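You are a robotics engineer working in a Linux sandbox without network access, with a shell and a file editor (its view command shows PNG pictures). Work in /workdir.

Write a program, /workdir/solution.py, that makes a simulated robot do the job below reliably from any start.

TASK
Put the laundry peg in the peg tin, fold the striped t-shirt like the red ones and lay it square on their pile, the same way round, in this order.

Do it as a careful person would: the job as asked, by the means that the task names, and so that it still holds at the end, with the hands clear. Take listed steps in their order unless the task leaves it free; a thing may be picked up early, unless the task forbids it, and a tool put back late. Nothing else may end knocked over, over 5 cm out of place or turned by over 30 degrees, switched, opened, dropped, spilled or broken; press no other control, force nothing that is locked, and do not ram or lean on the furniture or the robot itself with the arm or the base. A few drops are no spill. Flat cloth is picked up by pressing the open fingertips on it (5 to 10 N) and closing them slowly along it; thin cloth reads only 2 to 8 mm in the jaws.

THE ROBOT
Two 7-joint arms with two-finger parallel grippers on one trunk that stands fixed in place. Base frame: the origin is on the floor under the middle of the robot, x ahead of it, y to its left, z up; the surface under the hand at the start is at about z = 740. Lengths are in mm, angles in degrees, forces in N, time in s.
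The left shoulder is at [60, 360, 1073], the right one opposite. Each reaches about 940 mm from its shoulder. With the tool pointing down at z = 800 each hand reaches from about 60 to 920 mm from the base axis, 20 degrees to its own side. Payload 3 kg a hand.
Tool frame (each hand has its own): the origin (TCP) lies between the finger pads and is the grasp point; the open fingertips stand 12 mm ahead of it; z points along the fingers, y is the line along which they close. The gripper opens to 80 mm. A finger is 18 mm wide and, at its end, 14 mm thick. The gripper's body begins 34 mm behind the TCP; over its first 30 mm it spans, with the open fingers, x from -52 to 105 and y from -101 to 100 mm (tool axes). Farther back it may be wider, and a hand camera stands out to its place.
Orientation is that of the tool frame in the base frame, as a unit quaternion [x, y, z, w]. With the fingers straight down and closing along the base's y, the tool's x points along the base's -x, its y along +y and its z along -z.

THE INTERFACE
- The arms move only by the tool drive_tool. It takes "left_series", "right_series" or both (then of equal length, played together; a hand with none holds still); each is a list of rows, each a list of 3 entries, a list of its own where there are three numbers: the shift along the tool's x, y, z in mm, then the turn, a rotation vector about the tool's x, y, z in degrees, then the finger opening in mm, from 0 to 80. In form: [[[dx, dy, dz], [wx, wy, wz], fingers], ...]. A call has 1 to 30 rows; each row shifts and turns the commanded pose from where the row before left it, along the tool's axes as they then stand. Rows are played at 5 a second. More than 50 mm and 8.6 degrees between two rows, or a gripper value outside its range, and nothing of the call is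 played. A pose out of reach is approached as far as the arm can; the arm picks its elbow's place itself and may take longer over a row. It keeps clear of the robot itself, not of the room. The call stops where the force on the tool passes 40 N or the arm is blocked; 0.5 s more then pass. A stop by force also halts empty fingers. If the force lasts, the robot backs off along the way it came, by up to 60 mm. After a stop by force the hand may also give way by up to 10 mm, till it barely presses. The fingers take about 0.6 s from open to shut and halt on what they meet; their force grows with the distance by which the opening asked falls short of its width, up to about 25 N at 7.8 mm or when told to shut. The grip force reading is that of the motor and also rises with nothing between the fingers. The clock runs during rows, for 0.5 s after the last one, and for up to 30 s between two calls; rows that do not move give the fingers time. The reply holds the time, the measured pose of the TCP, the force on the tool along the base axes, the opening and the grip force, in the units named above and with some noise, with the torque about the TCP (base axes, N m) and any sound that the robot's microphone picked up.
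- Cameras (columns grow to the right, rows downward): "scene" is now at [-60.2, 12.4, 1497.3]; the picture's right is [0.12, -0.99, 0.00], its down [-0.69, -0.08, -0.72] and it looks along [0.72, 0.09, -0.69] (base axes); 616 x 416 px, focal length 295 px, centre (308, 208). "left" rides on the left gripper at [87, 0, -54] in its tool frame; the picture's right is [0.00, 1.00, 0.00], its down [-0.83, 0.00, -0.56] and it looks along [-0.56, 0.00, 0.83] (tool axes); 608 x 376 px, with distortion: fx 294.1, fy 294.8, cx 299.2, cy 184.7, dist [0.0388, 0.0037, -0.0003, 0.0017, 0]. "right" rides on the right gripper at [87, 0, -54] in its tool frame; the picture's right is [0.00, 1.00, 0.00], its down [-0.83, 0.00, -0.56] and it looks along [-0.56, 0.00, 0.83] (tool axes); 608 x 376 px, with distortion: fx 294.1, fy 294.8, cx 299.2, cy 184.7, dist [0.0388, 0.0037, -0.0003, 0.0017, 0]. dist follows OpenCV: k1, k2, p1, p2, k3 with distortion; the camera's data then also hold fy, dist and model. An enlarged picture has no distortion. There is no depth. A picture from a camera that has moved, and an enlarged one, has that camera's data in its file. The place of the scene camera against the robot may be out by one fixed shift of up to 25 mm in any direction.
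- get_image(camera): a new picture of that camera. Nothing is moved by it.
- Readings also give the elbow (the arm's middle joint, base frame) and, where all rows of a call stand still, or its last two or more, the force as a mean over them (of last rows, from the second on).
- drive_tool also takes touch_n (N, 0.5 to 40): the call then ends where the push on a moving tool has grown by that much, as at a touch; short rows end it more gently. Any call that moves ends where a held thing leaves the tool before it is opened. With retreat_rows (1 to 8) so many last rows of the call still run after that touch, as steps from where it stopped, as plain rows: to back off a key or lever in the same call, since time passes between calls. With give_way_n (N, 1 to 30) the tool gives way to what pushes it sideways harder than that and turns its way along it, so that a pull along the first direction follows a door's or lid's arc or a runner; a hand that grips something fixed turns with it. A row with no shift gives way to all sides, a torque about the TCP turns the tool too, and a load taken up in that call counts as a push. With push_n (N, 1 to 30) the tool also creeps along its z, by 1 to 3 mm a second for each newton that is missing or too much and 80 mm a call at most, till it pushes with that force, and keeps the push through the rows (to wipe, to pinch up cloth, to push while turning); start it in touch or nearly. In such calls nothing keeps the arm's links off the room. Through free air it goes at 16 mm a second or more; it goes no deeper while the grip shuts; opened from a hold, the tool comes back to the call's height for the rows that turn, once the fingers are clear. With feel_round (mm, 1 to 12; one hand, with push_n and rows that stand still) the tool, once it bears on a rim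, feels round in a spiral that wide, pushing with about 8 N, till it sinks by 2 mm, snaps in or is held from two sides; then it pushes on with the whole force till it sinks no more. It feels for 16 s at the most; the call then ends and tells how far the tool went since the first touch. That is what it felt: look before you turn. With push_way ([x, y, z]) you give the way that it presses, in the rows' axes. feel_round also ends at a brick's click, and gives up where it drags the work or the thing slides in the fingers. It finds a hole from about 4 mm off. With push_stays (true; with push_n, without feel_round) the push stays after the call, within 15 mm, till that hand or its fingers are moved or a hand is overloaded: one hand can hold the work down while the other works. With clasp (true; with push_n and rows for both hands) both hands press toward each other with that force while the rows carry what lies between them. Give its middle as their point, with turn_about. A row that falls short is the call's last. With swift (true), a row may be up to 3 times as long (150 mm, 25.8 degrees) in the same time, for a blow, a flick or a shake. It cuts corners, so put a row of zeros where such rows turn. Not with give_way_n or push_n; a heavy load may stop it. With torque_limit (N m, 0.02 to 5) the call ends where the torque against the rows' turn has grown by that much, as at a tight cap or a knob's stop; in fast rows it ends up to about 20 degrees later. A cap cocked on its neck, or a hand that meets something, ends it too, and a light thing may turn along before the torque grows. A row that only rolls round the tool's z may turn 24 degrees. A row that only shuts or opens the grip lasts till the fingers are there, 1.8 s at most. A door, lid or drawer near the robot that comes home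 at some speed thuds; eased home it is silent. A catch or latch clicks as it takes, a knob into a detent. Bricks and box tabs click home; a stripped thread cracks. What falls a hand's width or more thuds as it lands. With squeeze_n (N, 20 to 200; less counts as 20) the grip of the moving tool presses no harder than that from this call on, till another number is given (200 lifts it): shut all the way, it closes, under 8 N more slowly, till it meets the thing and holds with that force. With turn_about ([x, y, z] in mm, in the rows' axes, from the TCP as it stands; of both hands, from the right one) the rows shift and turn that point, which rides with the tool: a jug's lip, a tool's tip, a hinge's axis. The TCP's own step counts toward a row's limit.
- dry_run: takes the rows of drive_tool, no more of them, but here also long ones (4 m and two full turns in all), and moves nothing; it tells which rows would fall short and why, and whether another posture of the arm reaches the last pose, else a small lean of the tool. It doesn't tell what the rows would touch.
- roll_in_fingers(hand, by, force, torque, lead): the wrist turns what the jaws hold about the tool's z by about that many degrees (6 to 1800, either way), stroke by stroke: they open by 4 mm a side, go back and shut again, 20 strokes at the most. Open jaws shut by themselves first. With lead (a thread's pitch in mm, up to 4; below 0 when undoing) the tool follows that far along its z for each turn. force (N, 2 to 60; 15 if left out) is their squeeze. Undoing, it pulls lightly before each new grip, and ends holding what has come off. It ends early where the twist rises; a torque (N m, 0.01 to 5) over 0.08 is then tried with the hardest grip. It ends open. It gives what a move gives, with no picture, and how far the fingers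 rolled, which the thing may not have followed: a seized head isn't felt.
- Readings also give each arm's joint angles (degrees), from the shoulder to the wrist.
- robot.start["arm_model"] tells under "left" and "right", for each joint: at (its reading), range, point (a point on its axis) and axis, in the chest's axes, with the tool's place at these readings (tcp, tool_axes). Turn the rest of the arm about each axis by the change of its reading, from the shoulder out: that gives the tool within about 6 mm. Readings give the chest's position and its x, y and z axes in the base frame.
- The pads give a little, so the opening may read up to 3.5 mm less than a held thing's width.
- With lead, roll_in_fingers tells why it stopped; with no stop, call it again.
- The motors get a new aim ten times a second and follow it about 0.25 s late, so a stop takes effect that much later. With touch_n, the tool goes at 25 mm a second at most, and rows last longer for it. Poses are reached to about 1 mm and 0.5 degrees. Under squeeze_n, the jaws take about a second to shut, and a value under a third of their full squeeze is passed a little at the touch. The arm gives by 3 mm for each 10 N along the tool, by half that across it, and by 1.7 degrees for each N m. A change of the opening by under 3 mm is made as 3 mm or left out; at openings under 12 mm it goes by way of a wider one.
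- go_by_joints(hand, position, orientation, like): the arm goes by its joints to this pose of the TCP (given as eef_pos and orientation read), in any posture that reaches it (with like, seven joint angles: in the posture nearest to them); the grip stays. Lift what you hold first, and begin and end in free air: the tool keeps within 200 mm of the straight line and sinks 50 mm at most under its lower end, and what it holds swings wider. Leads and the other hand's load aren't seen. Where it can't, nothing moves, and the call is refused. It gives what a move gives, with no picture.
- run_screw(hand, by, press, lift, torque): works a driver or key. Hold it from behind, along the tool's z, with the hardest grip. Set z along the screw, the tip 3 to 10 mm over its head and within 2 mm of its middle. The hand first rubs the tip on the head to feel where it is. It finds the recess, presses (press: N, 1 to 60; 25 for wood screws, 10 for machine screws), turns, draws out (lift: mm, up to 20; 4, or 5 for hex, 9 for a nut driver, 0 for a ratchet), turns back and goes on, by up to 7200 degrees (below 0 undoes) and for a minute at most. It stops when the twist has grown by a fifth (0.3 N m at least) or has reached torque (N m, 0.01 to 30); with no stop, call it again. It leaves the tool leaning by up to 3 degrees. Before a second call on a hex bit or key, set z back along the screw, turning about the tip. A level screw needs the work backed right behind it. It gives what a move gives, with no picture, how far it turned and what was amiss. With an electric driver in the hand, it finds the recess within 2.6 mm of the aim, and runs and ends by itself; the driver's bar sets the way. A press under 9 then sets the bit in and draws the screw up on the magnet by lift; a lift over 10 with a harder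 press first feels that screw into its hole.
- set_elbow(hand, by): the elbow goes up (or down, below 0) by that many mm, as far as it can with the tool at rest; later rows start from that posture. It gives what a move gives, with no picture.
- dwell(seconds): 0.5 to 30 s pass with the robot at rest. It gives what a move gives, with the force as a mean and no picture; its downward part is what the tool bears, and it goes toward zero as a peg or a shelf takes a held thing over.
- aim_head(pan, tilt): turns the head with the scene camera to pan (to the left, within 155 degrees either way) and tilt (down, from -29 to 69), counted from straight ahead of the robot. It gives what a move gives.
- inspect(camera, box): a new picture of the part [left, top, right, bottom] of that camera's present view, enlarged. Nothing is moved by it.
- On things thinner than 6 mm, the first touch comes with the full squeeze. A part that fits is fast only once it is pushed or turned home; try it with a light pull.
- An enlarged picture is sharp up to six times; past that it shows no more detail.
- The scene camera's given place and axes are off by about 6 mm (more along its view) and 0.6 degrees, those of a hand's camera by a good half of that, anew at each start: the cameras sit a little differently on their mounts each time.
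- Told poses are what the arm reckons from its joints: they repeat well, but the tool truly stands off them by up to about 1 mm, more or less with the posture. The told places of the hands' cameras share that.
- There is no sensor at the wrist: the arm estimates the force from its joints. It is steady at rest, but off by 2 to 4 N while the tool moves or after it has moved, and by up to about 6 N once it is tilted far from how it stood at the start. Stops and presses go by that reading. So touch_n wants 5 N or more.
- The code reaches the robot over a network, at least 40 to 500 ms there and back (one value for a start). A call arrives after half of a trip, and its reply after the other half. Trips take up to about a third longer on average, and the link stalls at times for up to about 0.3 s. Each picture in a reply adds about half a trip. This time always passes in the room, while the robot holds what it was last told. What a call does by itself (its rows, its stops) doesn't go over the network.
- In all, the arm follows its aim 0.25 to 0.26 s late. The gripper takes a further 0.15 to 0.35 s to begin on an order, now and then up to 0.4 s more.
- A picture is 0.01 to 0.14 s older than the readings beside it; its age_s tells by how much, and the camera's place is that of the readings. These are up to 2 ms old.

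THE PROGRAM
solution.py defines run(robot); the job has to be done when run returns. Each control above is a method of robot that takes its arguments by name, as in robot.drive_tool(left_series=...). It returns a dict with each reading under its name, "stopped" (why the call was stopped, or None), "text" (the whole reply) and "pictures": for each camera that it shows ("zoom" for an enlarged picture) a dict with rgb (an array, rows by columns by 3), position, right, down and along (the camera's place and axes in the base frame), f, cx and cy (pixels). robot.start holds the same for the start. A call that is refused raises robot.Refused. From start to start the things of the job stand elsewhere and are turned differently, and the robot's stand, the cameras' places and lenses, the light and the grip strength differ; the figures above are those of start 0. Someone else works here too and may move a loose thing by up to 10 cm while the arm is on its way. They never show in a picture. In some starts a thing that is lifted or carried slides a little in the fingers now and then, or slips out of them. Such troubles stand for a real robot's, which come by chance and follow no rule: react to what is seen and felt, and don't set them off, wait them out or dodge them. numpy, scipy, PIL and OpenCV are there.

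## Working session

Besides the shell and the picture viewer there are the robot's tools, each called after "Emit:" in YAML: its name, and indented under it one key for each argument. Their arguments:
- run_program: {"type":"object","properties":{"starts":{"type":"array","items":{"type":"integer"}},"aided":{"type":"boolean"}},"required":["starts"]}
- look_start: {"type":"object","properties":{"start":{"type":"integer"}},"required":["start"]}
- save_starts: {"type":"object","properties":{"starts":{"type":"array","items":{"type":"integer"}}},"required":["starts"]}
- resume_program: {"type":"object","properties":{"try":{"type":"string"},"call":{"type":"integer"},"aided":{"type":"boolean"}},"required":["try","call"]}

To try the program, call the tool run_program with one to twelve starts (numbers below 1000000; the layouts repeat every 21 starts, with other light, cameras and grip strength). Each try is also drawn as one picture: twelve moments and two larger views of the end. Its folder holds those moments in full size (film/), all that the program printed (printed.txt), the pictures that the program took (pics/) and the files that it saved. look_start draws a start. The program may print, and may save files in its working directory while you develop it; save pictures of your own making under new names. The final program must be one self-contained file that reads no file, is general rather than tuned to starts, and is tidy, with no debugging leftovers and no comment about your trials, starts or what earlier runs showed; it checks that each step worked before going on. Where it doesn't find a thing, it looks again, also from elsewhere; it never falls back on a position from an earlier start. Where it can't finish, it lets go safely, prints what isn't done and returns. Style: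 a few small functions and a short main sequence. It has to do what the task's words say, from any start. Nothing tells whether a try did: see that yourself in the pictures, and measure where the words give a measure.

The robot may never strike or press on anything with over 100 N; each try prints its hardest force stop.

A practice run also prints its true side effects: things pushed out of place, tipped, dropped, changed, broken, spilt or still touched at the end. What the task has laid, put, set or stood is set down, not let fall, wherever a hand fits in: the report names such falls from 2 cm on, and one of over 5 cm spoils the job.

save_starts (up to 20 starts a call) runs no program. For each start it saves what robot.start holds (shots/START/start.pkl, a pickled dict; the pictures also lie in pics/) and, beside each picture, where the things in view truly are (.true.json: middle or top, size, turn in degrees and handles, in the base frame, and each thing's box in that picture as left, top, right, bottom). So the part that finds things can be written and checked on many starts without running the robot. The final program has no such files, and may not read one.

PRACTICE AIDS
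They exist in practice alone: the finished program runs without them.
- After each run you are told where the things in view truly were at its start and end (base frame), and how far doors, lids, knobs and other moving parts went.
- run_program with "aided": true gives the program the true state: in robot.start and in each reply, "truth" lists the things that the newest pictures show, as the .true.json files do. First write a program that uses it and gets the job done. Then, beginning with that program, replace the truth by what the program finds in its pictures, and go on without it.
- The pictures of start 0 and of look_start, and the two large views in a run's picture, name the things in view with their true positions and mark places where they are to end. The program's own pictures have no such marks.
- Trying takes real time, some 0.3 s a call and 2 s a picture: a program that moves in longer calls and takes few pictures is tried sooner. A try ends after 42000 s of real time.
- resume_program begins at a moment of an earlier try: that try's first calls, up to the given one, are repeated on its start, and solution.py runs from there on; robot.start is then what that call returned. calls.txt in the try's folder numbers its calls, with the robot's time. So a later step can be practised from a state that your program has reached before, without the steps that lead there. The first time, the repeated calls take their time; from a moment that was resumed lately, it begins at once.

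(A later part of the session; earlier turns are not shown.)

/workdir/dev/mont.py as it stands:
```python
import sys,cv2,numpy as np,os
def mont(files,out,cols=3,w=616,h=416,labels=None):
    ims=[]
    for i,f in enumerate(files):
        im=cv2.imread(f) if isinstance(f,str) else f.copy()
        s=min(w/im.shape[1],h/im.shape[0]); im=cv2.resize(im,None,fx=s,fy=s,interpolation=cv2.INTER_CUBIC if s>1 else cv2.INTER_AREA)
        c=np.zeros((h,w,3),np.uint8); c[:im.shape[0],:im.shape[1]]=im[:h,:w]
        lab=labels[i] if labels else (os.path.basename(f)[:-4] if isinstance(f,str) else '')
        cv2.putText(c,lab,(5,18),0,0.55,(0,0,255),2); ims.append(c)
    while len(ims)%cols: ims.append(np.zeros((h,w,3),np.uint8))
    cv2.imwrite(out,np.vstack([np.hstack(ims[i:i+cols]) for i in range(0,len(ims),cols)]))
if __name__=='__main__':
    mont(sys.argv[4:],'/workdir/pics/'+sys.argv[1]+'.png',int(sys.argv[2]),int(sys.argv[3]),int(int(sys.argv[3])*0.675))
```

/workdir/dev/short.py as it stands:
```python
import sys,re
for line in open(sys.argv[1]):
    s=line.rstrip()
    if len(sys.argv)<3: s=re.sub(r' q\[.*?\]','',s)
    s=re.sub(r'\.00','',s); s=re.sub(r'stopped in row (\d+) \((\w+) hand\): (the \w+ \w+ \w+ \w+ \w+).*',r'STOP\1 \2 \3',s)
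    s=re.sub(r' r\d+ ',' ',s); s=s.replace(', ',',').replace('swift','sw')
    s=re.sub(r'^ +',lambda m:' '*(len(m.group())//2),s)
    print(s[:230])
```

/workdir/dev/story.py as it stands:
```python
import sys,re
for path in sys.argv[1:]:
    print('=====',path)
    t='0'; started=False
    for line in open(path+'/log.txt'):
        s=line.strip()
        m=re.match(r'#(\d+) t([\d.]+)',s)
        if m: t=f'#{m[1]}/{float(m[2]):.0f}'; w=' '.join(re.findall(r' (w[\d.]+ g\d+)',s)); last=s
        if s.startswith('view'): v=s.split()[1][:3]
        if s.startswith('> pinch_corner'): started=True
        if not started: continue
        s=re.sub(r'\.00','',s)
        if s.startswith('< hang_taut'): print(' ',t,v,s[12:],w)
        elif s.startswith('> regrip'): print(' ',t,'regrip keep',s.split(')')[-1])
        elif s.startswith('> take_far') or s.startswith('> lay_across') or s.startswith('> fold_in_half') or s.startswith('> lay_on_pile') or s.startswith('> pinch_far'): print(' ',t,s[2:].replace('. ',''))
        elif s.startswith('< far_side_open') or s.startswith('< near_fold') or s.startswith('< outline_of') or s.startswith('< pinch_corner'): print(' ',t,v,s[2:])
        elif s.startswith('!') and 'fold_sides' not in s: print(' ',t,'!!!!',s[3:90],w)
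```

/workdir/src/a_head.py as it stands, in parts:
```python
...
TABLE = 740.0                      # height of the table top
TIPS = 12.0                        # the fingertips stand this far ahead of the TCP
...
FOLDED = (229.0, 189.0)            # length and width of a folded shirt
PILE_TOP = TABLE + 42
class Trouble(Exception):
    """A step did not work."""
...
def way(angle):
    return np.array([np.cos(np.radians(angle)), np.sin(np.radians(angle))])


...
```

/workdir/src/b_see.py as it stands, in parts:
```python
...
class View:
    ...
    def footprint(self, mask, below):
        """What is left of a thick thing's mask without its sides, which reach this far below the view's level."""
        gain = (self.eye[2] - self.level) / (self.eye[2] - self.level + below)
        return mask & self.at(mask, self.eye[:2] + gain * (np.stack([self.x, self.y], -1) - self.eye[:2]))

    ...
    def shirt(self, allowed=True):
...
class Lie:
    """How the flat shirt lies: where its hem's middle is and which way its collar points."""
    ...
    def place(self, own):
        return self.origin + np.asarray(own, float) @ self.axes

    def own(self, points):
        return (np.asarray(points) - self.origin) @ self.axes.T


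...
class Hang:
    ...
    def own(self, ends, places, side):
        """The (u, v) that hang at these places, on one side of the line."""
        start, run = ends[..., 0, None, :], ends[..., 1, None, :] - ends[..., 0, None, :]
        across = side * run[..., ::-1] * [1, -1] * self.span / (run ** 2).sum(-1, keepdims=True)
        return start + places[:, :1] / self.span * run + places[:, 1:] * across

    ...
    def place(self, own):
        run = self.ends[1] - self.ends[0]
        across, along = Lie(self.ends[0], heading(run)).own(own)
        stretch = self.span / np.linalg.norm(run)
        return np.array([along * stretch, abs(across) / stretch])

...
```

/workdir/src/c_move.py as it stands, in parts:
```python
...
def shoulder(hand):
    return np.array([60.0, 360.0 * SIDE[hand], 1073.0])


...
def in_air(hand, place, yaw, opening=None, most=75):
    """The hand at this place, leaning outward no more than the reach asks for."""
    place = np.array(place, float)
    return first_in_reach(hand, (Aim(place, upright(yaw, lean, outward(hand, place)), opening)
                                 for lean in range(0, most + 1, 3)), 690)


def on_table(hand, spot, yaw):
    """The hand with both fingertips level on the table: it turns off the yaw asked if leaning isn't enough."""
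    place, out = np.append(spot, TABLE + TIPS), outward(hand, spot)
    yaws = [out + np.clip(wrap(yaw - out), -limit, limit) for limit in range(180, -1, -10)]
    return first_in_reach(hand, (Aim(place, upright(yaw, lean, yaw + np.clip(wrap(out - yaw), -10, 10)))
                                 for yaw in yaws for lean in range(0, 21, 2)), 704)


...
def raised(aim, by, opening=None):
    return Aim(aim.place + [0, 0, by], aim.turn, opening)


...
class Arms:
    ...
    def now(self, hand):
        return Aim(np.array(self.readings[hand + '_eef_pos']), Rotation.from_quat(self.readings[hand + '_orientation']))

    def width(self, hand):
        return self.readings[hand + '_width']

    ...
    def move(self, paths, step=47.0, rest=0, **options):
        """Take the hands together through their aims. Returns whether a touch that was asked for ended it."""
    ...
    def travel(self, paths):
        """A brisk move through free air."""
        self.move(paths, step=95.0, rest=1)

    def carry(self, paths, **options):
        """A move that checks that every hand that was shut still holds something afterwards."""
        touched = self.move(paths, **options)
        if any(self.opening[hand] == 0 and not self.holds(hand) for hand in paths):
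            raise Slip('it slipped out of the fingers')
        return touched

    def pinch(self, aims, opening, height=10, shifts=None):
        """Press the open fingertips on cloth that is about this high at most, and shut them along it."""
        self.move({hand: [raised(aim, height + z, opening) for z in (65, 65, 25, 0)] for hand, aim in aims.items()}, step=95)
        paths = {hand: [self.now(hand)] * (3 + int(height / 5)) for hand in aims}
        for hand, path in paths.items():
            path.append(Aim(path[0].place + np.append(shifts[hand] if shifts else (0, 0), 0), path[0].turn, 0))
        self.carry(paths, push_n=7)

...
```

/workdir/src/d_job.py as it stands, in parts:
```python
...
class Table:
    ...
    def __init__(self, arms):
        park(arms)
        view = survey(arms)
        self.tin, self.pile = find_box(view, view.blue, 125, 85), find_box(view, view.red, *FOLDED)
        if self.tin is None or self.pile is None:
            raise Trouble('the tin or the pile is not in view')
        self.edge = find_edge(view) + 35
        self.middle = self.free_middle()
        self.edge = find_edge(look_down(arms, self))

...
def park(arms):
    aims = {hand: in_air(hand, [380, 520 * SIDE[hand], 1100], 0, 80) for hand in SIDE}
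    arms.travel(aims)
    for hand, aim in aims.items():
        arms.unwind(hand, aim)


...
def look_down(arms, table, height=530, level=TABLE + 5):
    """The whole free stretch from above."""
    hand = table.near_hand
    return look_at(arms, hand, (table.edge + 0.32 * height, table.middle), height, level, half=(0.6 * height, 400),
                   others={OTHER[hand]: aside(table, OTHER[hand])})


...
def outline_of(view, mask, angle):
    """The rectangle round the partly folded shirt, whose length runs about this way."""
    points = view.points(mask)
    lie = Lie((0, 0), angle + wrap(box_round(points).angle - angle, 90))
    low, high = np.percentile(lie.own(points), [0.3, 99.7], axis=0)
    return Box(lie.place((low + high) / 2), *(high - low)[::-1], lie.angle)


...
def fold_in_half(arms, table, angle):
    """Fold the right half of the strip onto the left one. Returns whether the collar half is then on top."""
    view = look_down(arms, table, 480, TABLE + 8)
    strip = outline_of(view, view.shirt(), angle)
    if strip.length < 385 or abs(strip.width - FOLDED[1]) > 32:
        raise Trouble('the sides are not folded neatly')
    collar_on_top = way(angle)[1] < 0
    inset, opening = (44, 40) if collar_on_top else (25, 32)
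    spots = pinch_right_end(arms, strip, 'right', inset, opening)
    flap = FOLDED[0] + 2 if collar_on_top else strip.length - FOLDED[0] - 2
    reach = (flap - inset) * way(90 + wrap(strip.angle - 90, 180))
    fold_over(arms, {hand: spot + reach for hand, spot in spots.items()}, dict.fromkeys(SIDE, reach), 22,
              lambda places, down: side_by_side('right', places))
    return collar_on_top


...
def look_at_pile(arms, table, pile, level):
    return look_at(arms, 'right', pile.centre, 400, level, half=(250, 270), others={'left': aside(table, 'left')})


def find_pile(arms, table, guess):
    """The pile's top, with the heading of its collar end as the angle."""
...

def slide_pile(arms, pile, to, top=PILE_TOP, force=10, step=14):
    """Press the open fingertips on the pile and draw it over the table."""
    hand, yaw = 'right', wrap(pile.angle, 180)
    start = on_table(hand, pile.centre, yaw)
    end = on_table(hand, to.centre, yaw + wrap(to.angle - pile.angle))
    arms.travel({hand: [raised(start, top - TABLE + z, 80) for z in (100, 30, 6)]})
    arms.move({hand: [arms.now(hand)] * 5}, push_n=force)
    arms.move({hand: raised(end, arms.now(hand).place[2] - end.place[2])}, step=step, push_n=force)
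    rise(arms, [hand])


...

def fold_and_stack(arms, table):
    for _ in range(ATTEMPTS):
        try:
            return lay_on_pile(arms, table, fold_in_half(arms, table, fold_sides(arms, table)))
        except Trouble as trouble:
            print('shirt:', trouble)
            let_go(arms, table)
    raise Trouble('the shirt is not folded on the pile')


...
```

```bash
cd /workdir; for n in 14 10 20 8 1; do echo "=== $n"; python3 dev/short.py runs/018_start$n/log.txt q | grep -v truth | sed -n '/slide_pile/,$p' | grep -v "find_\|view" | head -24 | cut -c1-170; done
```

```text
=== 14
> slide_pile . ([759.3,-380.8],224.20,181.68,1.15) ([636.0,-220.0],229,189,12)
 #26 t37.1 sw R[759,-381,800] F[0,-1,1] w79.9 g0 q[14,49,-19,89,20,45,-15]
 #27 t38.9 push_n R[759,-380,790] F[-1,-2,4] w79.9 g0 q[14,50,-19,88,21,45,-15]
 #28 t42.6 push_n R[638,-221,788] F[4,-4,7] w79.7 g0 q[30,35,-16,116,18,30,-10]
 #29 t44.2 R[637,-219,894] F[-2,-1,-1] w79.9 g0 q[33,22,-20,118,11,41,-5]
 #30 t45.5 sw L[470,450,1020] F[0,1,-1] w79.8 g0 q[-25,-19,12,146,5,52,-61] R[626,-221,1071] F[-1,0,0] w79.9 g0 q[33,14,-22,100,8,79,9]
> push_pile . ([656.4,-238.0],219.82,190.06,9.27) -90 147.77 -5.12
 #32 t49.1 sw R[635,-107,784] F[-3,1,0] w79.9 g0 q[47,49,-17,93,-26,60,-48]
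 #33 t52.4 R[665,-275,764] F[-1,5,7] w79.9 g0 q[38,48,-23,102,-29,48,-52]
 #34 t54.7 sw R[663,-244,907] F[-1,-3,0] w79.9 g0 q[20,23,-10,113,6,44,-83]
< push_pile ([673.7,-384.8],219.82,190.06,4.15)
> push_pile . ([673.7,-384.8],219.82,190.06,4.15) 0 85.70 -3
 #35 t59.6 sw R[521,-396,785] F[-3,-1,1] w79.9 g0 q[-74,43,54,140,-160,23,-64]
 #36 t61.6 R[569,-391,761] F[-1,0,-2] w79.9 g0 q[-65,49,49,131,-157,24,-66] STOP7 right the force on the tool passed
 !  push_pile STOP7 right the force on the tool passed
#37 t63.1 R[568,-391,871] F[-1,-1,-4] w79.9 g0 q[-70,29,57,135,-145,11,-64]
 #38 t64.8 sw L[470,450,1020] F[2,2,0] w79.8 g0 q[-25,-19,12,146,5,52,-61] R[628,-386,936] F[-1,-2,-3] w79.9 g0 q[-46,36,38,100,-163,-33,-95]
> slide_pile . ([688.6,-373.5],219.44,183.05,3.18) ([636.0,-220.0],229,189,12)
 #40 t66.2 sw R[628,-386,935] F[-2,-2,-2] w79.9 g0 q[-46,36,38,100,-164,-32,-96]
 #41 t67.9 push_n R[634,-381,924] F[-1,-3,-1] w79.9 g0 q[-44,37,37,100,-164,-32,-96]
 #42 t68.9 push_n R[634,-372,921] F[-2,-2,-1] w79.9 g0 q[-42,38,36,98,-165,-33,-99]
 #43 t70.0 R[634,-372,921] F[-2,-2,-1] w79.9 g0 q[-42,38,36,98,-165,-33,-99]
 #44 t71.0 sw L[470,450,1020] F[1,2,0] w79.8 g0 q[-25,-19,12,146,5,52,-61] R[633,-370,922] F[0,-3,-3] w79.9 g0 q[-42,38,36,99,-165,-32,-100]
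> push_pile . ([687.9,-373.9],218.97,182.75,3.43) 0 70.85 -2.02
=== 10
> slide_pile . ([837.4,-391.1],226.46,182.54,-2.34) ([636.0,-220.0],229,189,12)
 #26 t31.1 sw R[838,-392,801] F[-1,0,0] w80.0 g0 q[6,65,-16,57,16,60,-6]
 #27 t32.6 push_n R[838,-391,789] F[-1,-1,4] w80.0 g0 q[6,66,-15,56,16,59,-6]
 #28 t37.0 push_n R[638,-220,787] F[3,-2,8] w80.0 g0 q[26,35,-12,116,14,30,-7]
 #29 t38.4 R[637,-220,893] F[0,-1,-2] w80.0 g0 q[28,22,-15,118,8,41,-4]
 #30 t39.5 sw L[470,450,1020] F[0,-3,1] w80.0 g0 q[-4,-18,-8,146,-3,52,-55] R[626,-219,1071] F[1,0,-1] w80.0 g0 q[28,13,-17,100,6,79,10]
> push_pile . ([648.5,-224.3],219.65,182.78,11.31) -90 171.32 -6.92
 #32 t42.6 sw R[621,-94,784] F[-1,-1,0] w80.0 g0 q[45,47,-13,95,-31,60,-46]
 #33 t45.4 R[652,-222,763] F[0,0,1] w80.0 g0 q[37,47,-17,101,-34,52,-47] STOP12 right the force on the tool passed
 !  push_pile STOP12 right the force on the tool passed
#34 t46.8 R[652,-221,874] F[-1,-3,0] w80.0 g0 q[38,34,-17,105,-34,60,-52]
 #35 t48.9 sw L[470,450,1020] F[-1,-3,0] w80.0 g0 q[-4,-19,-8,146,-3,52,-55] R[768,-392,1083] F[0,1,-2] w80.0 g0 q[14,34,-24,70,13,81,-8]
Traceback (most recent call last):
 File "solution.py",line 1143,in run
  try: (globals().get('dev_run') or _run)(robot)
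    ~~~~~~~~~~~~~~~~~~~~~~~~~~~~~~~~~~^^^^^^^
 File "solution.py",line 1085,in dev_run
 File "solution.py",line 1130,in g
  try: r = fn(*a,**k)
      ~~^^^^^^^^^

=== 20
> slide_pile . ([717.9,-486.6],223.83,181.70,-19.57) ([636.0,-220.0],229,189,12)
 #26 t31.5 sw R[718,-484,800] F[0,-1,0] w80.0 g0 q[4,44,-16,98,17,41,-2]
 #27 t33.1 push_n R[719,-485,789] F[-2,-2,3] w80.0 g0 q[3,45,-16,97,17,40,-2]
 #28 t37.7 push_n R[637,-222,788] F[2,-7,8] w79.5 g0 q[21,34,-7,117,8,29,-4]
 #29 t39.1 R[636,-221,894] F[1,-1,0] w80.0 g0 q[23,21,-9,118,5,41,-2]
 #30 t40.5 sw L[470,431,1021] F[0,0,1] w79.8 g0 q[-11,-19,1,147,1,52,-55] R[626,-221,1070] F[1,-1,0] w80.0 g0 q[22,13,-10,100,5,78,10]
> push_pile . ([645.8,-236.8],222.54,184.42,6.98) -90 226.63 -19.20
 #32 t43.7 sw R[629,-104,785] F[2,0,-1] w80.0 g0 q[40,48,-8,92,-33,64,-42]
 #33 t45.6 R[641,-161,764] F[2,0,0] w80.0 g0 q[36,48,-10,95,-34,60,-42] STOP7 right the force on the tool passed
 !  push_pile STOP7 right the force on the tool passed
#34 t47.0 R[641,-161,874] F[0,-1,-1] w80.0 g0 q[36,36,-9,99,-34,67,-46]
 #35 t49.1 sw L[470,432,1020] F[0,0,1] w79.8 g0 q[-11,-19,1,147,1,52,-56] R[708,-486,1069] F[1,-3,0] w80.0 g0 q[6,30,-22,77,8,86,-16]
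Traceback (most recent call last):
 File "solution.py",line 1143,in run
  try: (globals().get('dev_run') or _run)(robot)
    ~~~~~~~~~~~~~~~~~~~~~~~~~~~~~~~~~~^^^^^^^
 File "solution.py",line 1085,in dev_run
 File "solution.py",line 1130,in g
  try: r = fn(*a,**k)
      ~~^^^^^^^^^

=== 8
> slide_pile . ([766.7,-615.0],221.21,181.97,33.25) ([636.0,-293.2],229,189,12)
 #40 t50.1 sw R[767,-616,800] F[1,0,0] w79.9 g0 q[-21,57,2,71,-2,52,-52]
 #41 t51.7 push_n R[767,-616,789] F[-1,0,4] w79.9 g0 q[-21,58,2,70,-2,52,-52]
 #42 t57.2 push_n R[636,-295,788] F[1,-5,7] w79.7 g0 q[7,32,0,120,0,28,-6]
 #43 t58.6 R[636,-293,895] F[-1,-1,0] w79.9 g0 q[7,19,0,121,0,40,-5]
 #44 t59.9 sw L[470,327,1020] F[0,-1,1] w80.0 g0 q[11,-20,-7,148,-3,52,-38] R[626,-294,1070] F[-1,-1,0] w79.9 g0 q[8,11,-1,103,1,78,6]
> push_pile . ([640.3,-307.1],221.05,181.14,12.53) -90 332.29 20.66
 #46 t63.0 sw R[610,-177,785] F[0,0,1] w79.9 g0 q[27,39,0,108,-48,56,-39]
 #47 t65.0 R[626,-251,762] F[-1,2,2] w79.9 g0 q[23,40,-4,112,-55,48,-40] STOP8 right the force on the tool passed
 !  push_pile STOP8 right the force on the tool passed
#48 t66.3 R[625,-252,872] F[-1,2,1] w79.9 g0 q[22,25,-2,117,-51,54,-49]
 #49 t68.7 sw L[470,327,1020] F[0,-1,1] w80.0 g0 q[11,-20,-7,148,-3,52,-38] R[719,-615,1079] F[-2,-1,1] w79.9 g0 q[-11,35,-14,67,6,84,-24]
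Traceback (most recent call last):
 File "solution.py",line 1143,in run
  try: (globals().get('dev_run') or _run)(robot)
    ~~~~~~~~~~~~~~~~~~~~~~~~~~~~~~~~~~^^^^^^^
 File "solution.py",line 1085,in dev_run
 File "solution.py",line 1130,in g
  try: r = fn(*a,**k)
      ~~^^^^^^^^^

=== 1
> slide_pile . ([823.4,-434.9],222.96,180.87,11.77) ([636.0,-220.0],229,189,12)
 #40 t55.0 sw R[823,-436,800] F[0,-1,1] w80.0 g0 q[-8,61,4,64,-4,56,-15]
 #41 t56.8 push_n R[823,-436,791] F[-1,0,4] w80.0 g0 q[-8,62,4,64,-4,55,-16]
 #42 t61.7 push_n R[635,-222,789] F[2,-2,8] w80.0 g0 q[8,34,5,117,-6,29,6]
 #43 t63.1 R[635,-221,896] F[-1,-1,1] w80.0 g0 q[7,21,7,118,-4,41,4]
 #44 t64.4 sw L[470,427,1020] F[0,0,-1] w79.5 g0 q[-1,-19,-8,147,-4,52,-52] R[626,-220,1070] F[-1,-1,2] w80.0 g0 q[7,13,7,100,1,78,13]
> push_pile . ([650.7,-234.8],220.70,182.01,12.09) -90 231.29 -0.21
 #46 t67.9 sw R[623,-104,785] F[-1,-2,0] w80.0 g0 q[28,46,6,95,-46,66,-38]
 #47 t71.8 R[678,-353,763] F[0,0,5] w80.0 g0 q[12,43,-5,106,-58,44,-46]
 #48 t73.9 sw R[670,-322,908] F[-1,-1,0] w80.0 g0 q[-8,23,12,113,-7,45,-82]
< push_pile ([698.8,-461.0],220.70,182.01,11.88)
> push_pile . ([698.8,-461.0],220.70,182.01,11.88) 0 127.32 -0.12
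 #49 t77.2 sw R[547,-492,786] F[-1,1,1] w80.0 g0 q[-56,41,28,147,-21,-33,-209]
 #50 t80.5 R[696,-461,765] F[-7,-2,14] w80.0 g0 q[-34,50,18,119,-27,-23,-190]
 #51 t83.5 sw R[666,-468,905] F[-1,0,1] w80.0 g0 q[-1,24,-9,112,6,45,-104]
< push_pile ([823.4,-434.9],220.70,182.01,11.77)
 #52 t85.6 sw L[470,427,1020] F[0,-2,-1] w79.5 g0 q[-1,-19,-8,147,-3,52,-52] R[774,-434,1078] F[0,-2,2] w80.0 g0 q[7,39,-21,62,12,87,-12]
> slide_pile . ([804.6,-425.8],223.67,180.76,12.01) ([636.0,-220.0],229,189,12)
 #54 t87.6 sw R[806,-426,800] F[0,-1,2] w80.0 g0 q[6,58,-16,72,17,53,-25]
 #55 t89.3 push_n R[805,-426,790] F[-2,-2,7] w80.0 g0 q[6,58,-15,72,17,52,-25]
 #56 t95.4 push_n R[637,-222,788] F[2,-6,10] w79.5 g0 q[28,35,-14,116,16,30,-9]
 #57 t96.9 R[635,-220,893] F[-1,0,1] w80.0 g0 q[31,22,-18,118,10,41,-5]
 #58 t98.2 sw L[470,427,1020] F[1,-1,0] w79.5 g0 q[-1,-20,-8,147,-4,52,-52] R[625,-220,1070] F[-1,-1,3] w80.0 g0 q[31,14,-20,100,7,79,9]
> push_pile . ([639.3,-222.9],220.50,181.64,10.84) -90 244.75 0.59
```

View /workdir/runs/018_start10/film.png

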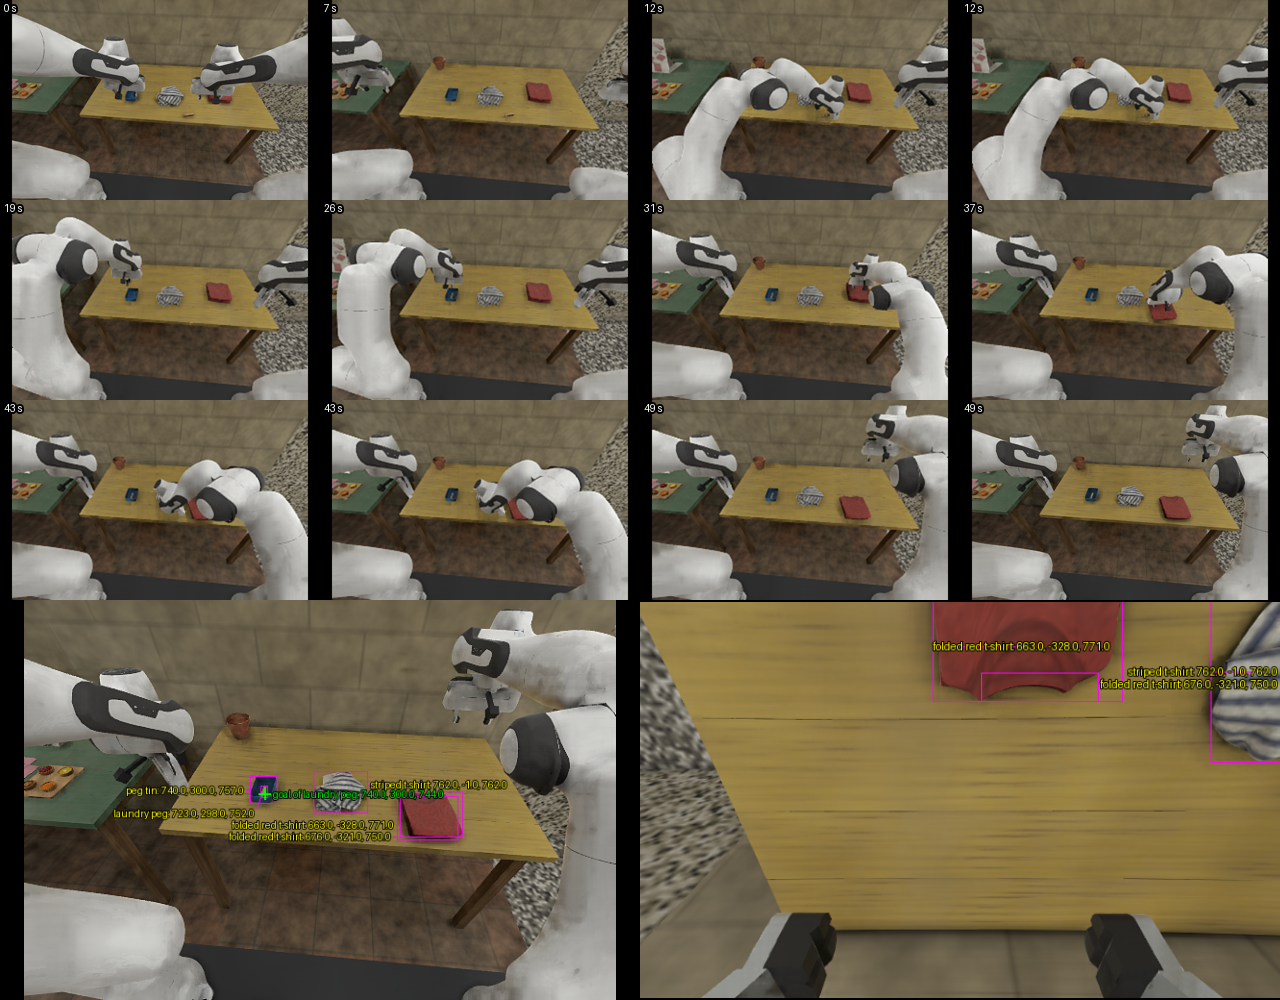

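```bash
cd /workdir; cp -r src src_F; python3 - <<'E'
p='src/d_job.py'; s=open(p).read()
a=s.index('def slide_pile'); b=s.index('def fold_and_stack')
s=s[:a]+'''INSET, GAPE = 26.0, 42.0           # how far in from its crease the folded shirt is held, and the opening for that


def lift_folded(arms, packet, floor, face_up):
    """Lift the folded shirt by the middle of its crease; packet.angle points from there to the open end."""
    ahead, yaw = way(packet.angle), packet.angle + (90 if face_up else -90)
    grip, hang = packet.centre + (INSET - packet.length / 2) * ahead, packet.length - INSET
    aim = raised(on_table('right', grip - GAPE / 2 * ahead, yaw), floor - TABLE)
    arms.travel({'right': [in_air('right', np.append(grip, floor + 190), turn) for turn in (90, yaw)]})
    arms.pinch({'right': aim}, GAPE, height=34, shifts={'right': GAPE / 2 * ahead})
    arms.carry({'right': [in_air('right', np.append(grip + run * ahead, floor + up), yaw)
                          for run, up in ((10, 70), (60, 150), (min(hang, 110), hang + 60))]}, step=30)
    return hang


def lay_folded(arms, pile, hang):
    """Let the open end trail on the pile's collar end, and draw the crease down to the other end."""
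    ahead = way(pile.angle)
    grip = pile.centre + (INSET - 6 - (hang + INSET) / 2) * ahead
    most = max(run for run in range(0, 300, 5) if np.linalg.norm(grip + run * ahead - shoulder('right')[:2]) < 918)

    def aim(run, up, opening=None):
        return in_air('right', np.append(grip + min(run, most) * ahead, PILE_TOP + TIPS + up), pile.angle + 90, opening)
    start = arms.now('right').place
    arms.carry({'right': [in_air('right', np.append((start[:2] + grip) / 2 + 40 * ahead, PILE_TOP + hang + 60), pile.angle / 2 + 110),
                          aim(hang + 45, hang + 35)]}, step=35, rest=4)
    peek(arms, 'right')
    arms.carry({'right': [aim(hang + 35, hang + 10), aim(hang - 10, hang - 25), aim(hang / 2, hang / 2 - 8), aim(35, 38), aim(0, 18)]},
               step=24)
    gap = 18 + arms.width('right')
    arms.move({'right': [aim(0, 16, gap)] * 3 + [aim(-20, 22), aim(-34, 100)]}, step=35)


def peek(arms, hand):
    pass


def find_laid(arms, table, pile):
    view = look_at_pile(arms, table, pile, PILE_TOP + 14)
    return outline_of(view, view.footprint(view.shirt(), 12), pile.angle)


def overhang(packet, pile):
    """The most by which an edge of the folded shirt is off the pile's."""
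    signs = np.array([(1, 1), (1, -1), (-1, 1), (-1, -1)]) / 2
    corners = Lie(packet.centre, packet.angle).place(signs * [packet.width, packet.length])
    return np.abs(Lie(pile.centre, pile.angle).own(corners) - signs * FOLDED[::-1]).max()


def lay_on_pile(arms, table, face_up):
    view = look_down(arms, table, 400, TABLE + 16)
    packet, floor = outline_of(view, view.shirt(), 90), TABLE
    if abs(packet.length - FOLDED[0]) > 45 or abs(packet.width - FOLDED[1]) > 45:
        raise Trouble('the shirt is not folded neatly')
    pile = table.pile = find_pile(arms, table, table.pile)
    for _ in range(2):
        lay_folded(arms, pile, lift_folded(arms, packet, floor, face_up))
        packet, floor, face_up = find_laid(arms, table, pile), PILE_TOP, True
        if overhang(packet, pile) < 20:
            return


'''+s[b:]
s=s.replace('''    collar_on_top = way(angle)[1] < 0
''','''    park(arms)
    collar_on_top = way(angle)[1] < 0
''')
open(p,'w').write(s)
E
cat > dev/names.py <<'E'

TRACE_STEPS = '''put_peg_in_tin seek_peg pick_peg set_peg_down peg_in_tin bring_peg_to_tin move_shirt_off pinch_corner take_far_corner hang_taut regrip lay_across fold_side pinch_far_side fold_sides fold_in_half find_pile lay_on_pile let_go lift_folded lay_folded find_laid pinch_right_end'''
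TRACE_VALUES = '''find_peg find_box find_edge fit_far_half outline_of next_grip sleeve_hand near_fold overhang'''
E
python3 dev/story.py runs/015_start{0,1,2,3} | head -90
```

```text
===== runs/015_start0
===== runs/015_start1
===== runs/015_start2
===== runs/015_start3
```

```bash
cd /workdir; python3 dev/story.py runs/014_start{0,1,2,3,4,7} | cut -c1-170 | head -150
```

```text
===== runs/014_start0
===== runs/014_start1
===== runs/014_start2
===== runs/014_start3
===== runs/014_start4
===== runs/014_start7
```

```bash
cd /workdir; ls runs | sed 's/_.*//' | uniq -c | tr '\n' ' '; echo; python3 dev/story.py runs/013_start{0,1,2,3,4,7} | cut -c1-170 | head -150
```

```text
      1 003       1 004       6 005      12 006       5 008       5 009      12 010       1 011      10 012       3 013      12 014      12 015       3 016      12 017      12 018 
===== runs/013_start0
===== runs/013_start1Traceback (most recent call last):
  File "/workdir/dev/story.py", line 5, in <module>
    for line in open(path+'/log.txt'):
                ~~~~^^^^^^^^^^^^^^^^^
FileNotFoundError: [Errno 2] No such file or directory: 'runs/013_start1/log.txt'
```

```bash
cd /workdir; python3 dev/story.py runs/012_start* | cut -c1-170 | head -190
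```

```text
===== runs/012_start0
===== runs/012_start1
===== runs/012_start10
===== runs/012_start11
===== runs/012_start2
===== runs/012_start3
===== runs/012_start5
===== runs/012_start6
===== runs/012_start7
===== runs/012_start8
```

```bash
cd /workdir; for r in 008 009 010 011 012 013; do for d in runs/${r}_*; do echo -n "$d:$(grep -c pinch_corner $d/log.txt 2>/dev/null):$(tail -1 $d/printed.txt | cut -c1-20) "; done; echo; done;  python3 dev/story.py runs/010_start* | cut -c1-150 | head -210
```

```text
runs/008_start0:0:sim time 330.3 runs/008_start1:0:sim time 280.4 runs/008_start13:0:sim time 153.8 runs/008_start15:0:sim time 277.1 runs/008_start3:0:sim time 324.8 
runs/009_start0:2:sim time 263.1 runs/009_start1:2:sim time 262.3 runs/009_start15:4:sim time 260.1 runs/009_start2:2:sim time 263.4 runs/009_start3:4:sim time 264.4 
runs/010_start0:6:sim time 272.2 runs/010_start1:6:sim time 271.7 runs/010_start10:8:sim time 276.1 runs/010_start13:6:sim time 271.1 runs/010_start15:4:sim time 206.9 runs/010_start2:4:sim time 258.5 runs/010_start3:4:sim time 130.8 runs/010_start4:4:sim time 270.1 runs/010_start5:6:sim time 270.4 runs/010_start7:8:sim time 271.4 runs/010_start8:4:sim time 186.3 runs/010_start9:4:sim time 139.2 
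runs/011_start0:0:sim time 0.0 
runs/012_start0:0:sim time 1.9 runs/012_start1:0:sim time 1.8 runs/012_start10:0:sim time 48.1 runs/012_start11:0:sim time 48.0 runs/012_start2:0:sim time 45.0 runs/012_start3:0:sim time 51.7 runs/012_start5:0:sim time 50.9 runs/012_start6:0:sim time 50.8 runs/012_start7:0:sim time 47.1 runs/012_start8:0:sim time 45.7 
runs/013_start0:0:sim time 16.9 runs/013_start2:0:sim time 16.3 runs/013_start7:0:sim time 17.3 
===== runs/010_start0
  #28/42 v09 pinch_corner (left,[744.6, 190.6])
  #28/42 take_far_corner left
  #36/65 !!!! hang_taut stopped in row 6 (right hand): the held thing left the tool; the commanded po w2.5 g20 w0.0 g20
  #45/85 v11 pinch_corner (right,[632.9, 72.9])
  #45/85 take_far_corner right
  #53/109 v13 Hang(span 497 mis 0.28 [[148, 0], [-162, 295]] depth 250 front True) w2.0 g25 w4.0 g25
  #53/109 regrip keep  left [278.5, 244.1] [3.5, 17.0]
  #62/129 v15 Hang(span 388 mis 0.21 [[166, 0], [136, 394]] depth 376 front False) w2.0 g25 w2.2 g25
  #62/129 lay_across right
  #67/141 v16 far_side_open False
  #71/151 v16 pinch_corner (right,[545.5, 219.5])
  #71/151 take_far_corner right
  #79/178 v18 Hang(span 545 mis 0.26 [[236, 344], [-148, 30]] depth 278 front False) w4.1 g5 w2.9 g25
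  #79/178 regrip keep  right [325.4, 252.2] [-1.7, 18.1]
  #88/198 v20 Hang(span 362 mis 0.17 [[162, 350], [154, 18]] depth 404 front True) w2.3 g25 w2.9 g25
  #88/198 lay_across left
  #93/210 v21 far_side_open True
  #93/210 v21 near_fold ([74.5, 102.7],14.19)
  #93/210 pinch_far_side Lie([608.8, -166.7],88.6)
  #97/220 fold_in_half 88.64
  #98/222 v22 outline_of ([622.2, 38.4],421.80,201.01,92.05)
  #105/239 lay_on_pile 92.05
  #108/245 v24 outline_of ([618.6, 148.5],204,194,90)
  #117/270 v25 outline_of ([764.2, -345.4],237.36,223.13,19.06)
===== runs/010_start1
  #41/58 v12 pinch_corner (right,[669.6, 50.9])
  #41/58 take_far_corner right
  #49/83 v14 Hang(span 411 mis 0.30 [[229, 271], [-159, 163]] depth 250 front True) w5.2 g4 w1.8 g30
  #51/86 take_far_corner right
  #59/109 !!!! hang_taut stopped in row 5 (left hand): the held thing left the tool; the commanded pos w0.0 g24 w1.8 g30
  #68/128 v16 pinch_corner (right,[661.8, 70.7])
  #68/128 take_far_corner right
  #76/151 v18 Hang(span 305 mis 0.62 [[86, 180], [51, 429]] depth 264 front False) w4.5 g6 w2.0 g30
  #78/154 take_far_corner right
  #86/178 v20 Hang(span 375 mis 0.30 [[150, 368], [-165, 152]] depth 306 front False) w2.5 g30 w2.0 g30
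  #86/178 regrip keep  left [202.2, 301.7] [-3.6, 19.8]
  #95/201 v22 Hang(span 376 mis 0.25 [[149, 18], [90, 375]] depth 320 front False) w2.5 g30 w3.0 g30
  #95/201 lay_across right
  #100/214 v23 far_side_open False
  #104/221 v23 pinch_corner (right,[560.0, 135.5])
  #104/221 take_far_corner right
  #112/248 v25 Hang(span 499 mis 0.45 [[217, 307], [-166, -6]] depth 348 front False) w3.8 g6 w1.8 g30
  #114/252 take_far_corner right
===== runs/010_start10
  #28/36 v09 pinch_corner (right,[681.1, 74.3])
  #28/36 take_far_corner right
  #36/57 v11 Hang(span 371 mis 0.26 [[160, -6], [-146, 208]] depth 320 front True) w2.3 g44 w2.0 g44
  #36/57 regrip keep  left [207.0, 316.0] [0.1, 20.1]
  #45/79 v13 Hang(span 395 mis 0.20 [[166, -6], [136, 376]] depth 376 front False) w2.3 g44 w3.1 g44
  #45/79 lay_across right
  #50/91 v14 far_side_open False
  #54/97 v14 pinch_corner (right,[555.7, 152.2])
  #54/97 take_far_corner right
  #62/121 v16 Hang(span 478 mis 0.27 [[248, 350], [-66, 30]] depth 320 front False) w3.5 g19 w2.7 g44
  #62/121 regrip keep  right [294.7, 293.0] [-4.0, 18.4]
  #71/142 v18 Hang(span 375 mis 0.30 [[125, 379], [62, 37]] depth 334 front True) w2.3 g44 w2.7 g44
  #71/142 lay_across left
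  #76/153 v19 far_side_open False
  #80/159 v19 pinch_corner (right,[569.5, 199.8])
  #80/159 take_far_corner right
  #88/182 v21 Hang(span 491 mis 0.39 [[166, 6], [-66, 395]] depth 236 front False) w4.3 g7 w2.3 g44
  #88/182 regrip keep  left [174.8, 248.5] [-5.3, 17.7]
  #97/200 v23 Hang(span 316 mis 0.23 [[166, 12], [-148, 6]] depth 418 front False) w4.3 g6 w2.7 g44
  #97/200 regrip keep  right [-10.6, 355.3] [-11.8, 16.0]
  #106/223 v25 Hang(span 525 mis 0.29 [[174, 343], [-148, 12]] depth 264 front False) w3.9 g9 w2.7 g44
  #106/223 regrip keep  right [249.0, 233.3] [-4.4, 17.2]
  #115/240 v27 Hang(span 370 mis 0.18 [[154, 376], [142, 25]] depth 404 front True) w2.3 g44 w2.7 g44
  #115/240 lay_across left
  #120/252 v28 far_side_open False
  #124/260 v28 pinch_corner (right,[578.9, 209.2])
  #124/260 take_far_corner right
===== runs/010_start13
  #52/71 !!!! pinch_corner it slipped out of the fingers w0.0 g28
  #59/86 v16 pinch_corner (left,[715.7, 138.0])
  #59/86 take_far_corner left
  #67/110 v18 Hang(span 352 mis 0.36 [[147, 119], [-135, 324]] depth 264 front False) w1.9 g36 w1.9 g35
  #67/110 regrip keep  right [174.0, 262.1] [3.1, 19.4]
  #76/129 v20 Hang(span 338 mis 0.28 [[63, 417], [159, 137]] depth 278 front False) w3.1 g36 w1.9 g36
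  #76/129 regrip keep  right [-36.4, 205.0] [-21.9, 4.8]
  #85/150 v22 Hang(span 445 mis 0.31 [[142, 364], [-147, 114]] depth 236 front False) w3.7 g11 w1.7 g35
  #85/150 regrip keep  left [266.4, 235.6] [-1.7, 16.9]
  #94/168 v24 Hang(span 376 mis 0.15 [[195, 348], [160, 0]] depth 376 front False) w3.7 g12 w2.6 g36
  #94/168 lay_across left
  #99/180 v25 far_side_open False
  #103/188 v25 pinch_corner (right,[562.2, 229.5])
  #103/188 take_far_corner right
  #111/209 v27 Hang(span 486 mis 0.25 [[166, 24], [-84, 374]] depth 236 front False) w2.0 g36 w2.9 g24
  #111/209 regrip keep  left [190.1, 235.1] [-3.7, 17.3]
  #120/226 v29 Hang(span 313 mis 0.24 [[166, 6], [-130, 20]] depth 404 front True) w2.0 g36 w2.2 g36
  #120/226 regrip keep  right [14.8, 345.2] [-11.2, 16.0]
  #129/251 v31 Hang(span 544 mis 0.26 [[229, 316], [-160, 8]] depth 278 front True) w2.6 g36 w2.2 g35
  #129/251 regrip keep  right [304.9, 264.9] [-1.4, 18.2]
===== runs/010_start15
  #41/63 v12 pinch_corner (right,[660.5, 7.3])
  #41/63 take_far_corner right
  #42/66 !!!! take_far_corner stopped in row 10 (right hand): the held thing left the tool; the comma w80.0 g0 w0.0 g26
  #49/82 v13 pinch_corner (right,[616.9, 116.7])
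  #49/82 take_far_corner right
  #57/106 v15 Hang(span 500 mis 0.35 [[166, 37], [-89, 385]] depth 222 front False) w2.0 g33 w2.4 g33
  #57/106 regrip keep  left [186.7, 233.7] [-3.5, 16.8]
  #66/128 v17 Hang(span 329 mis 0.26 [[171, 342], [-168, 362]] depth 418 front True) w2.0 g33 w2.6 g4
  #66/128 regrip keep  right [2.3, 347.0] [-14.3, 13.6]
  #75/153 v19 Hang(span 547 mis 0.26 [[183, 348], [-166, -6]] depth 264 front True) w4.0 g6 w2.4 g3
  #75/153 regrip keep  right [253.6, 242.5] [-4.1, 17.8]
  #84/175 v21 Hang(span 398 mis 0.23 [[150, 362], [166, -6]] depth 376 front False) w2.9 g3 w2.4 g3
  #84/175 lay_across left
  #89/187 v22 far_side_open True
  #89/187 v22 near_fold ([74.2, 83.1],17.67)
  #89/187 pinch_far_side Lie([619.4, -166.4],91.1)
  #93/195 !!!! hang_taut it slipped out of the fingers w0.3 g0 w2.3 g33
===== runs/010_start2
  #41/57 v12 pinch_corner (right,[696.7, 48.4])
  #41/57 take_far_corner right
  #49/81 v14 Hang(span 430 mis 0.36 [[241, 310], [-141, 157]] depth 236 front False) w4.2 g5 w2.2 g28
  #49/81 regrip keep  right [208.1, 236.6] [-8.1, 17.4]
  #58/102 v16 Hang(span 378 mis 0.73 [[123, 353], [-86, 113]] depth 292 front False) w2.0 g5 w2.2 g29
  #60/105 take_far_corner left
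  #68/130 v18 Hang(span 530 mis 0.35 [[166, 30], [-230, 319]] depth 278 front False) w2.0 g3 w4.0 g8
  #68/130 regrip keep  left [214.3, 256.3] [0.5, 18.5]
  #77/147 v20 Hang(span 372 mis 15.83 [[204, 331], [-85, 213]] depth 124 front False) w0.6 g0 w2.2 g29
  #79/149 take_far_corner left
  #87/170 v22 Hang(span 560 mis 2.17 [[143, 0], [-55, 412]] depth 264 front False) w0.6 g0 w7.6 g25
  #89/172 take_far_corner left
  #97/190 v24 Hang(span 559 mis 2.46 [[166, 30], [-135, 374]] depth 446 front False) w0.6 g0 w2.2 g29
  #99/192 take_far_corner left
  #102/203 !!!! take_far_corner the striped t-shirt is not in view w80.0 g0
  #112/223 v26 pinch_corner (right,[655.1, -196.7])
  #112/223 take_far_corner right
  #120/247 !!!! hang_taut stopped in row 6 (left hand): the held thing left the tool; the commanded pos w0.0 g22 w2.0 g29
===== runs/010_start3
  #28/42 v09 pinch_corner (right,[660.5, 156.8])
  #28/42 take_far_corner right
  #36/62 v11 Hang(span 559 mis 2.94 [[102, 384], [-166, 14]] depth 376 front False) w2.9 g29 w0.6 g0
  #38/64 take_far_corner right
  #41/74 !!!! take_far_corner the striped t-shirt is not in view w79.8 g0
  #51/92 v13 pinch_corner (left,[683.6, 370.2])
  #51/92 take_far_corner left
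  #59/116 v15 Hang(span 423 mis 4.77 [[86, 180], [-230, 355]] depth 138 front True) w4.2 g29 w2.9 g0
  #61/120 take_far_corner right
  #62/123 !!!! take_far_corner it slipped out of the fingers w80.0 g0 w0.0 g23
===== runs/010_start4
  #41/57 v12 pinch_corner (right,[656.5, 144.8])
  #41/57 take_far_corner right
  #49/81 v14 Hang(span 381 mis 0.29 [[215, 245], [-135, 151]] depth 250 front True) w4.6 g31 w2.6 g20
  #49/81 regrip keep  left [356.2, 210.0] [7.1, 17.9]
  #58/102 v16 Hang(span 394 mis 0.46 [[123, 341], [-147, 133]] depth 250 front False) w4.6 g30 w5.0 g6
  #60/105 take_far_corner left
  #68/126 v18 Hang(span 446 mis 0.33 [[229, 298], [-116, 18]] depth 334 front True) w4.3 g31 w3.6 g31
  #68/126 regrip keep  right [264.0, 306.8] [-1.5, 19.9]
  #77/149 v20 Hang(span 365 mis 0.24 [[166, 400], [142, 30]] depth 390 front False) w4.3 g7 w3.6 g31
  #77/149 lay_across left
  #82/161 v21 far_side_open False
  #86/168 v21 pinch_corner (right,[543.9, 207.8])
  #86/168 take_far_corner right
  #94/193 v23 Hang(span 526 mis 0.24 [[166, 18], [-111, 380]] depth 236 front False) w4.3 g5 w2.0 g31
  #96/196 take_far_corner right
  #104/220 v25 Hang(span 443 mis 0.35 [[106, -6], [-150, 307]] depth 292 front True) w4.0 g9 w2.0 g31
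  #104/220 regrip keep  left [275.3, 263.0] [5.9, 17.6]
  #113/241 v27 Hang(span 370 mis 0.35 [[105, 74], [57, 417]] depth 334 front False) w4.0 g9 w2.3 g31
  #113/241 regrip keep  left [354.8, 215.2] [19.0, 8.4]
  #122/263 v29 Hang(span 483 mis 0.31 [[112, 67], [-156, 386]] depth 208 front False) w4.0 g9 w2.0 g31
  #122/263 regrip keep  left [226.9, 206.7] [6.0, 16.7]
===== runs/010_start5
  #41/60 v12 pinch_corner (right,[753.9, 29.7])
  #41/60 take_far_corner right
  #49/81 v14 Hang(span 443 mis 0.40 [[230, 350], [-147, 157]] depth 250 front False) w2.2 g38 w2.5 g27
  #49/81 regrip keep  left [239.8, 256.3] [-6.4, 18.0]
  #58/102 v16 Hang(span 381 mis 0.19 [[227, 357], [155, 12]] depth 404 front True) w2.2 g38 w3.1 g38
  #58/102 lay_across left
  #63/114 v17 far_side_open True
  #63/114 v17 near_fold ([47.2, 125.3],3.76)
  #63/114 pinch_far_side Lie([618.0, -311.4],78.6)
  #67/121 !!!! hang_taut it slipped out of the fingers w0.0 g30 w0.0 g29
  #74/138 v18 pinch_corner (right,[603.5, 85.0])
  #74/138 take_far_corner right
  #82/165 v20 Hang(span 528 mis 0.15 [[254, 338], [-245, 335]] depth 320 front False) w3.1 g5 w1.7 g18
  #82/165 regrip keep  right [113.7, 311.9] [-14.8, 13.3]
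  #91/184 v22 Hang(span 552 mis 0.28 [[143, 6], [-236, 329]] depth 278 front False) w3.1 g38 w1.7 g18
  #91/184 regrip keep  left [240.2, 266.3] [2.1, 18.0]
  #100/203 v24 Hang(span 392 mis 0.38 [[87, 6], [135, 365]] depth 362 front True) w3.1 g38 w1.4 g38
  #100/203 lay_across right
  #105/214 v25 far_side_open False
  #109/225 v25 pinch_corner (right,[591.0, 49.2])
  #109/225 take_far_corner right
  #117/251 v27 Hang(span 420 mis 0.49 [[102, 357], [-86, 55]] depth 236 front False) w3.9 g5 w4.5 g36
  #119/253 take_far_corner left
===== runs/010_start7
  #41/56 !!!! pinch_corner it slipped out of the fingers w0.0 g25
  #48/70 v13 pinch_corner (right,[662.5, 93.6])
  #48/70 take_far_corner right
  #56/95 v15 Hang(span 364 mis 0.33 [[168, 374], [-110, 163]] depth 278 front False) w4.9 g10 w1.7 g36
  #56/95 regrip keep  left [248.0, 268.7] [-2.8, 18.8]
  #65/114 v17 Hang(span 405 mis 0.32 [[84, 375], [155, 30]] depth 334 front True) w4.9 g9 w2.6 g36
  #65/114 lay_across left
  #70/125 v18 far_side_open False
  #74/132 v18 pinch_corner (right,[550.5, 198.7])
  #74/132 take_far_corner right
  #82/156 v20 Hang(span 524 mis 0.22 [[166, 37], [-206, 319]] depth 250 front False) w4.1 g4 w2.9 g36
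  #82/156 regrip keep  left [223.1, 238.9] [0.9, 17.8]
  #91/173 v22 Hang(span 392 mis 0.26 [[118, 18], [143, 409]] depth 418 front True) w4.1 g4 w1.2 g36
  #91/173 lay_across right
  #96/185 v23 far_side_open False
  #100/192 v23 pinch_corner (right,[535.6, 169.2])
  #100/192 take_far_corner right
  #108/215 v25 Hang(span 473 mis 0.40 [[111, 359], [-130, 33]] depth 236 front False) w4.6 g8 w2.3 g35
  #108/215 regrip keep  right [183.0, 199.3] [-7.5, 16.2]
  #117/232 v27 Hang(span 367 mis 0.67 [[86, 180], [-125, 415]] depth 278 front False) w3.2 g36 w2.3 g36
  #119/234 take_far_corner right
  #127/257 v29 Hang(span 462 mis 0.36 [[90, 363], [-123, 30]] depth 222 front False) w6.1 g9 w2.3 g36
```

```bash
cd /workdir; ls runs/010_start0/*.png | tail -12; python3 dev/mont.py m 3 520 runs/010_start0/v22_*.png runs/010_start0/v2[345]*.png; python3 dev/short.py runs/010_start0/log.txt | sed -n '/> fold_in_half/,$p' | cut -c1-200
```

```text
runs/010_start0/v16_fold_sides.png
runs/010_start0/v17_take_far_corner.png
runs/010_start0/v18_hang_taut.png
runs/010_start0/v19_regrip.png
runs/010_start0/v20_hang_taut.png
runs/010_start0/v20z_laid90.png
runs/010_start0/v21_fold_sides.png
runs/010_start0/v22_fold_in_half.png
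runs/010_start0/v23_find_pile.png
runs/010_start0/v24_lay_on_pile.png
runs/010_start0/v24z_peek113.png
runs/010_start0/v25_lay_on_pile.png
> fold_in_half . . 88.64
 #98 t222.1 sw L[628,25,1172] F[1,0,0] w79.6 g0 R[471,-425,1021] F[0,1,1] w79.9 g0
  truth (618,47,748) ((696,-163,754),(563,-158,770),(505,139,735),(705,195,756)) neck (604,239,742) open 0.53 top 781 {c:((556,-164,766),(730,-163,742),(704,239,745),(533,222,751))}
  view v22_fold_in_half
 < outline_of ([622.2,38.4],421.80,201.01,92.05)
 #100 t223.8 sw R[470,-426,1019] F[0,0,2] w79.9 g0
 #101 t226.6 sw L[630,-156,768] F[1,-2,0] w79.6 g0
 #102 t231.8 push_n L[630,-156,755] F[0,2,8] w4.7 g25
 #103 t235.4 L[618,208,777] F[0,0,1] w4.7 g25
 #104 t237.8 push_n L[618,208,772] F[-1,0,3] w79.6 g0
 #105 t239.3 L[617,207,882] F[1,0,-1] w79.6 g0
< fold_in_half 92.05
> lay_on_pile . . 92.05
 > find_pile . .
  #106 t242.2 sw L[470,474,1021] F[1,0,1] w79.6 g0 R[751,-346,1070] F[-2,1,1] w79.9 g0
   truth (616,142,754) ((636,181,773),(649,106,771),(505,148,734),(708,200,753)) neck (607,245,742) open 0.26 top 797 {c:((525,53,757),(708,73,752),(708,243,745),(533,230,752))}
   view v23_find_pile
  < find_box ([752.3,-341.6],222.71,181.57,26.57)
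 < find_pile ([752.3,-341.6],222.71,181.57,26.57)
 #108 t245.0 sw L[638,24,1070] F[2,-1,-1] w79.6 g0 R[470,-426,1021] F[1,2,-2] w79.9 g0
  truth (616,142,754) ((636,181,773),(649,106,771),(505,148,734),(708,200,753)) neck (607,245,742) open 0.26 top 797 {c:((525,53,757),(708,73,752),(708,243,745),(533,230,752))}
  view v24_lay_on_pile
 < outline_of ([618.6,148.5],204,194,90)
 #110 t247.5 sw L[469,475,1020] F[0,0,0] w79.6 g0
 #111 t250.2 sw R[698,61,778] F[-1,0,3] w56.0 g0
 #112 t254.6 push_n R[699,61,764] F[-1,-1,6] w3.8 g25
 #113 t261.9 R[885,-380,1076] F[0,2,0] w3.6 g25
  truth (886,-362,912) ((901,-298,883),(831,-302,783),(800,-336,788),(952,-343,919)) neck (923,-348,841) open 0.13 top 1073 {c:((830,-453,839),(981,-369,880),(939,-301,889),(793,-345,788))}
 #115 t266.1 R[639,-309,808] F[0,1,1] w3.4 g25
 #116 t267.8 R[637,-309,918] F[0,2,1] w31.3 g0
 #117 t269.8 sw L[470,475,1020] F[0,1,1] w79.6 g0 R[742,-342,1069] F[-1,0,-1] w79.9 g0
  truth (773,-327,797) ((820,-278,790),(829,-303,783),(798,-334,783),(787,-247,804)) neck (861,-332,816) open 0.27 top 824 {c:((811,-457,771),(889,-370,815),(807,-215,788),(631,-293,796))}
  view v25_lay_on_pile
 < outline_of ([764.2,-345.4],237.36,223.13,19.06)
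#119 t272.2 sw L[379,520,1100] F[0,0,1] w79.6 g0 R[380,-520,1101] F[1,0,0] w79.9 g0
```

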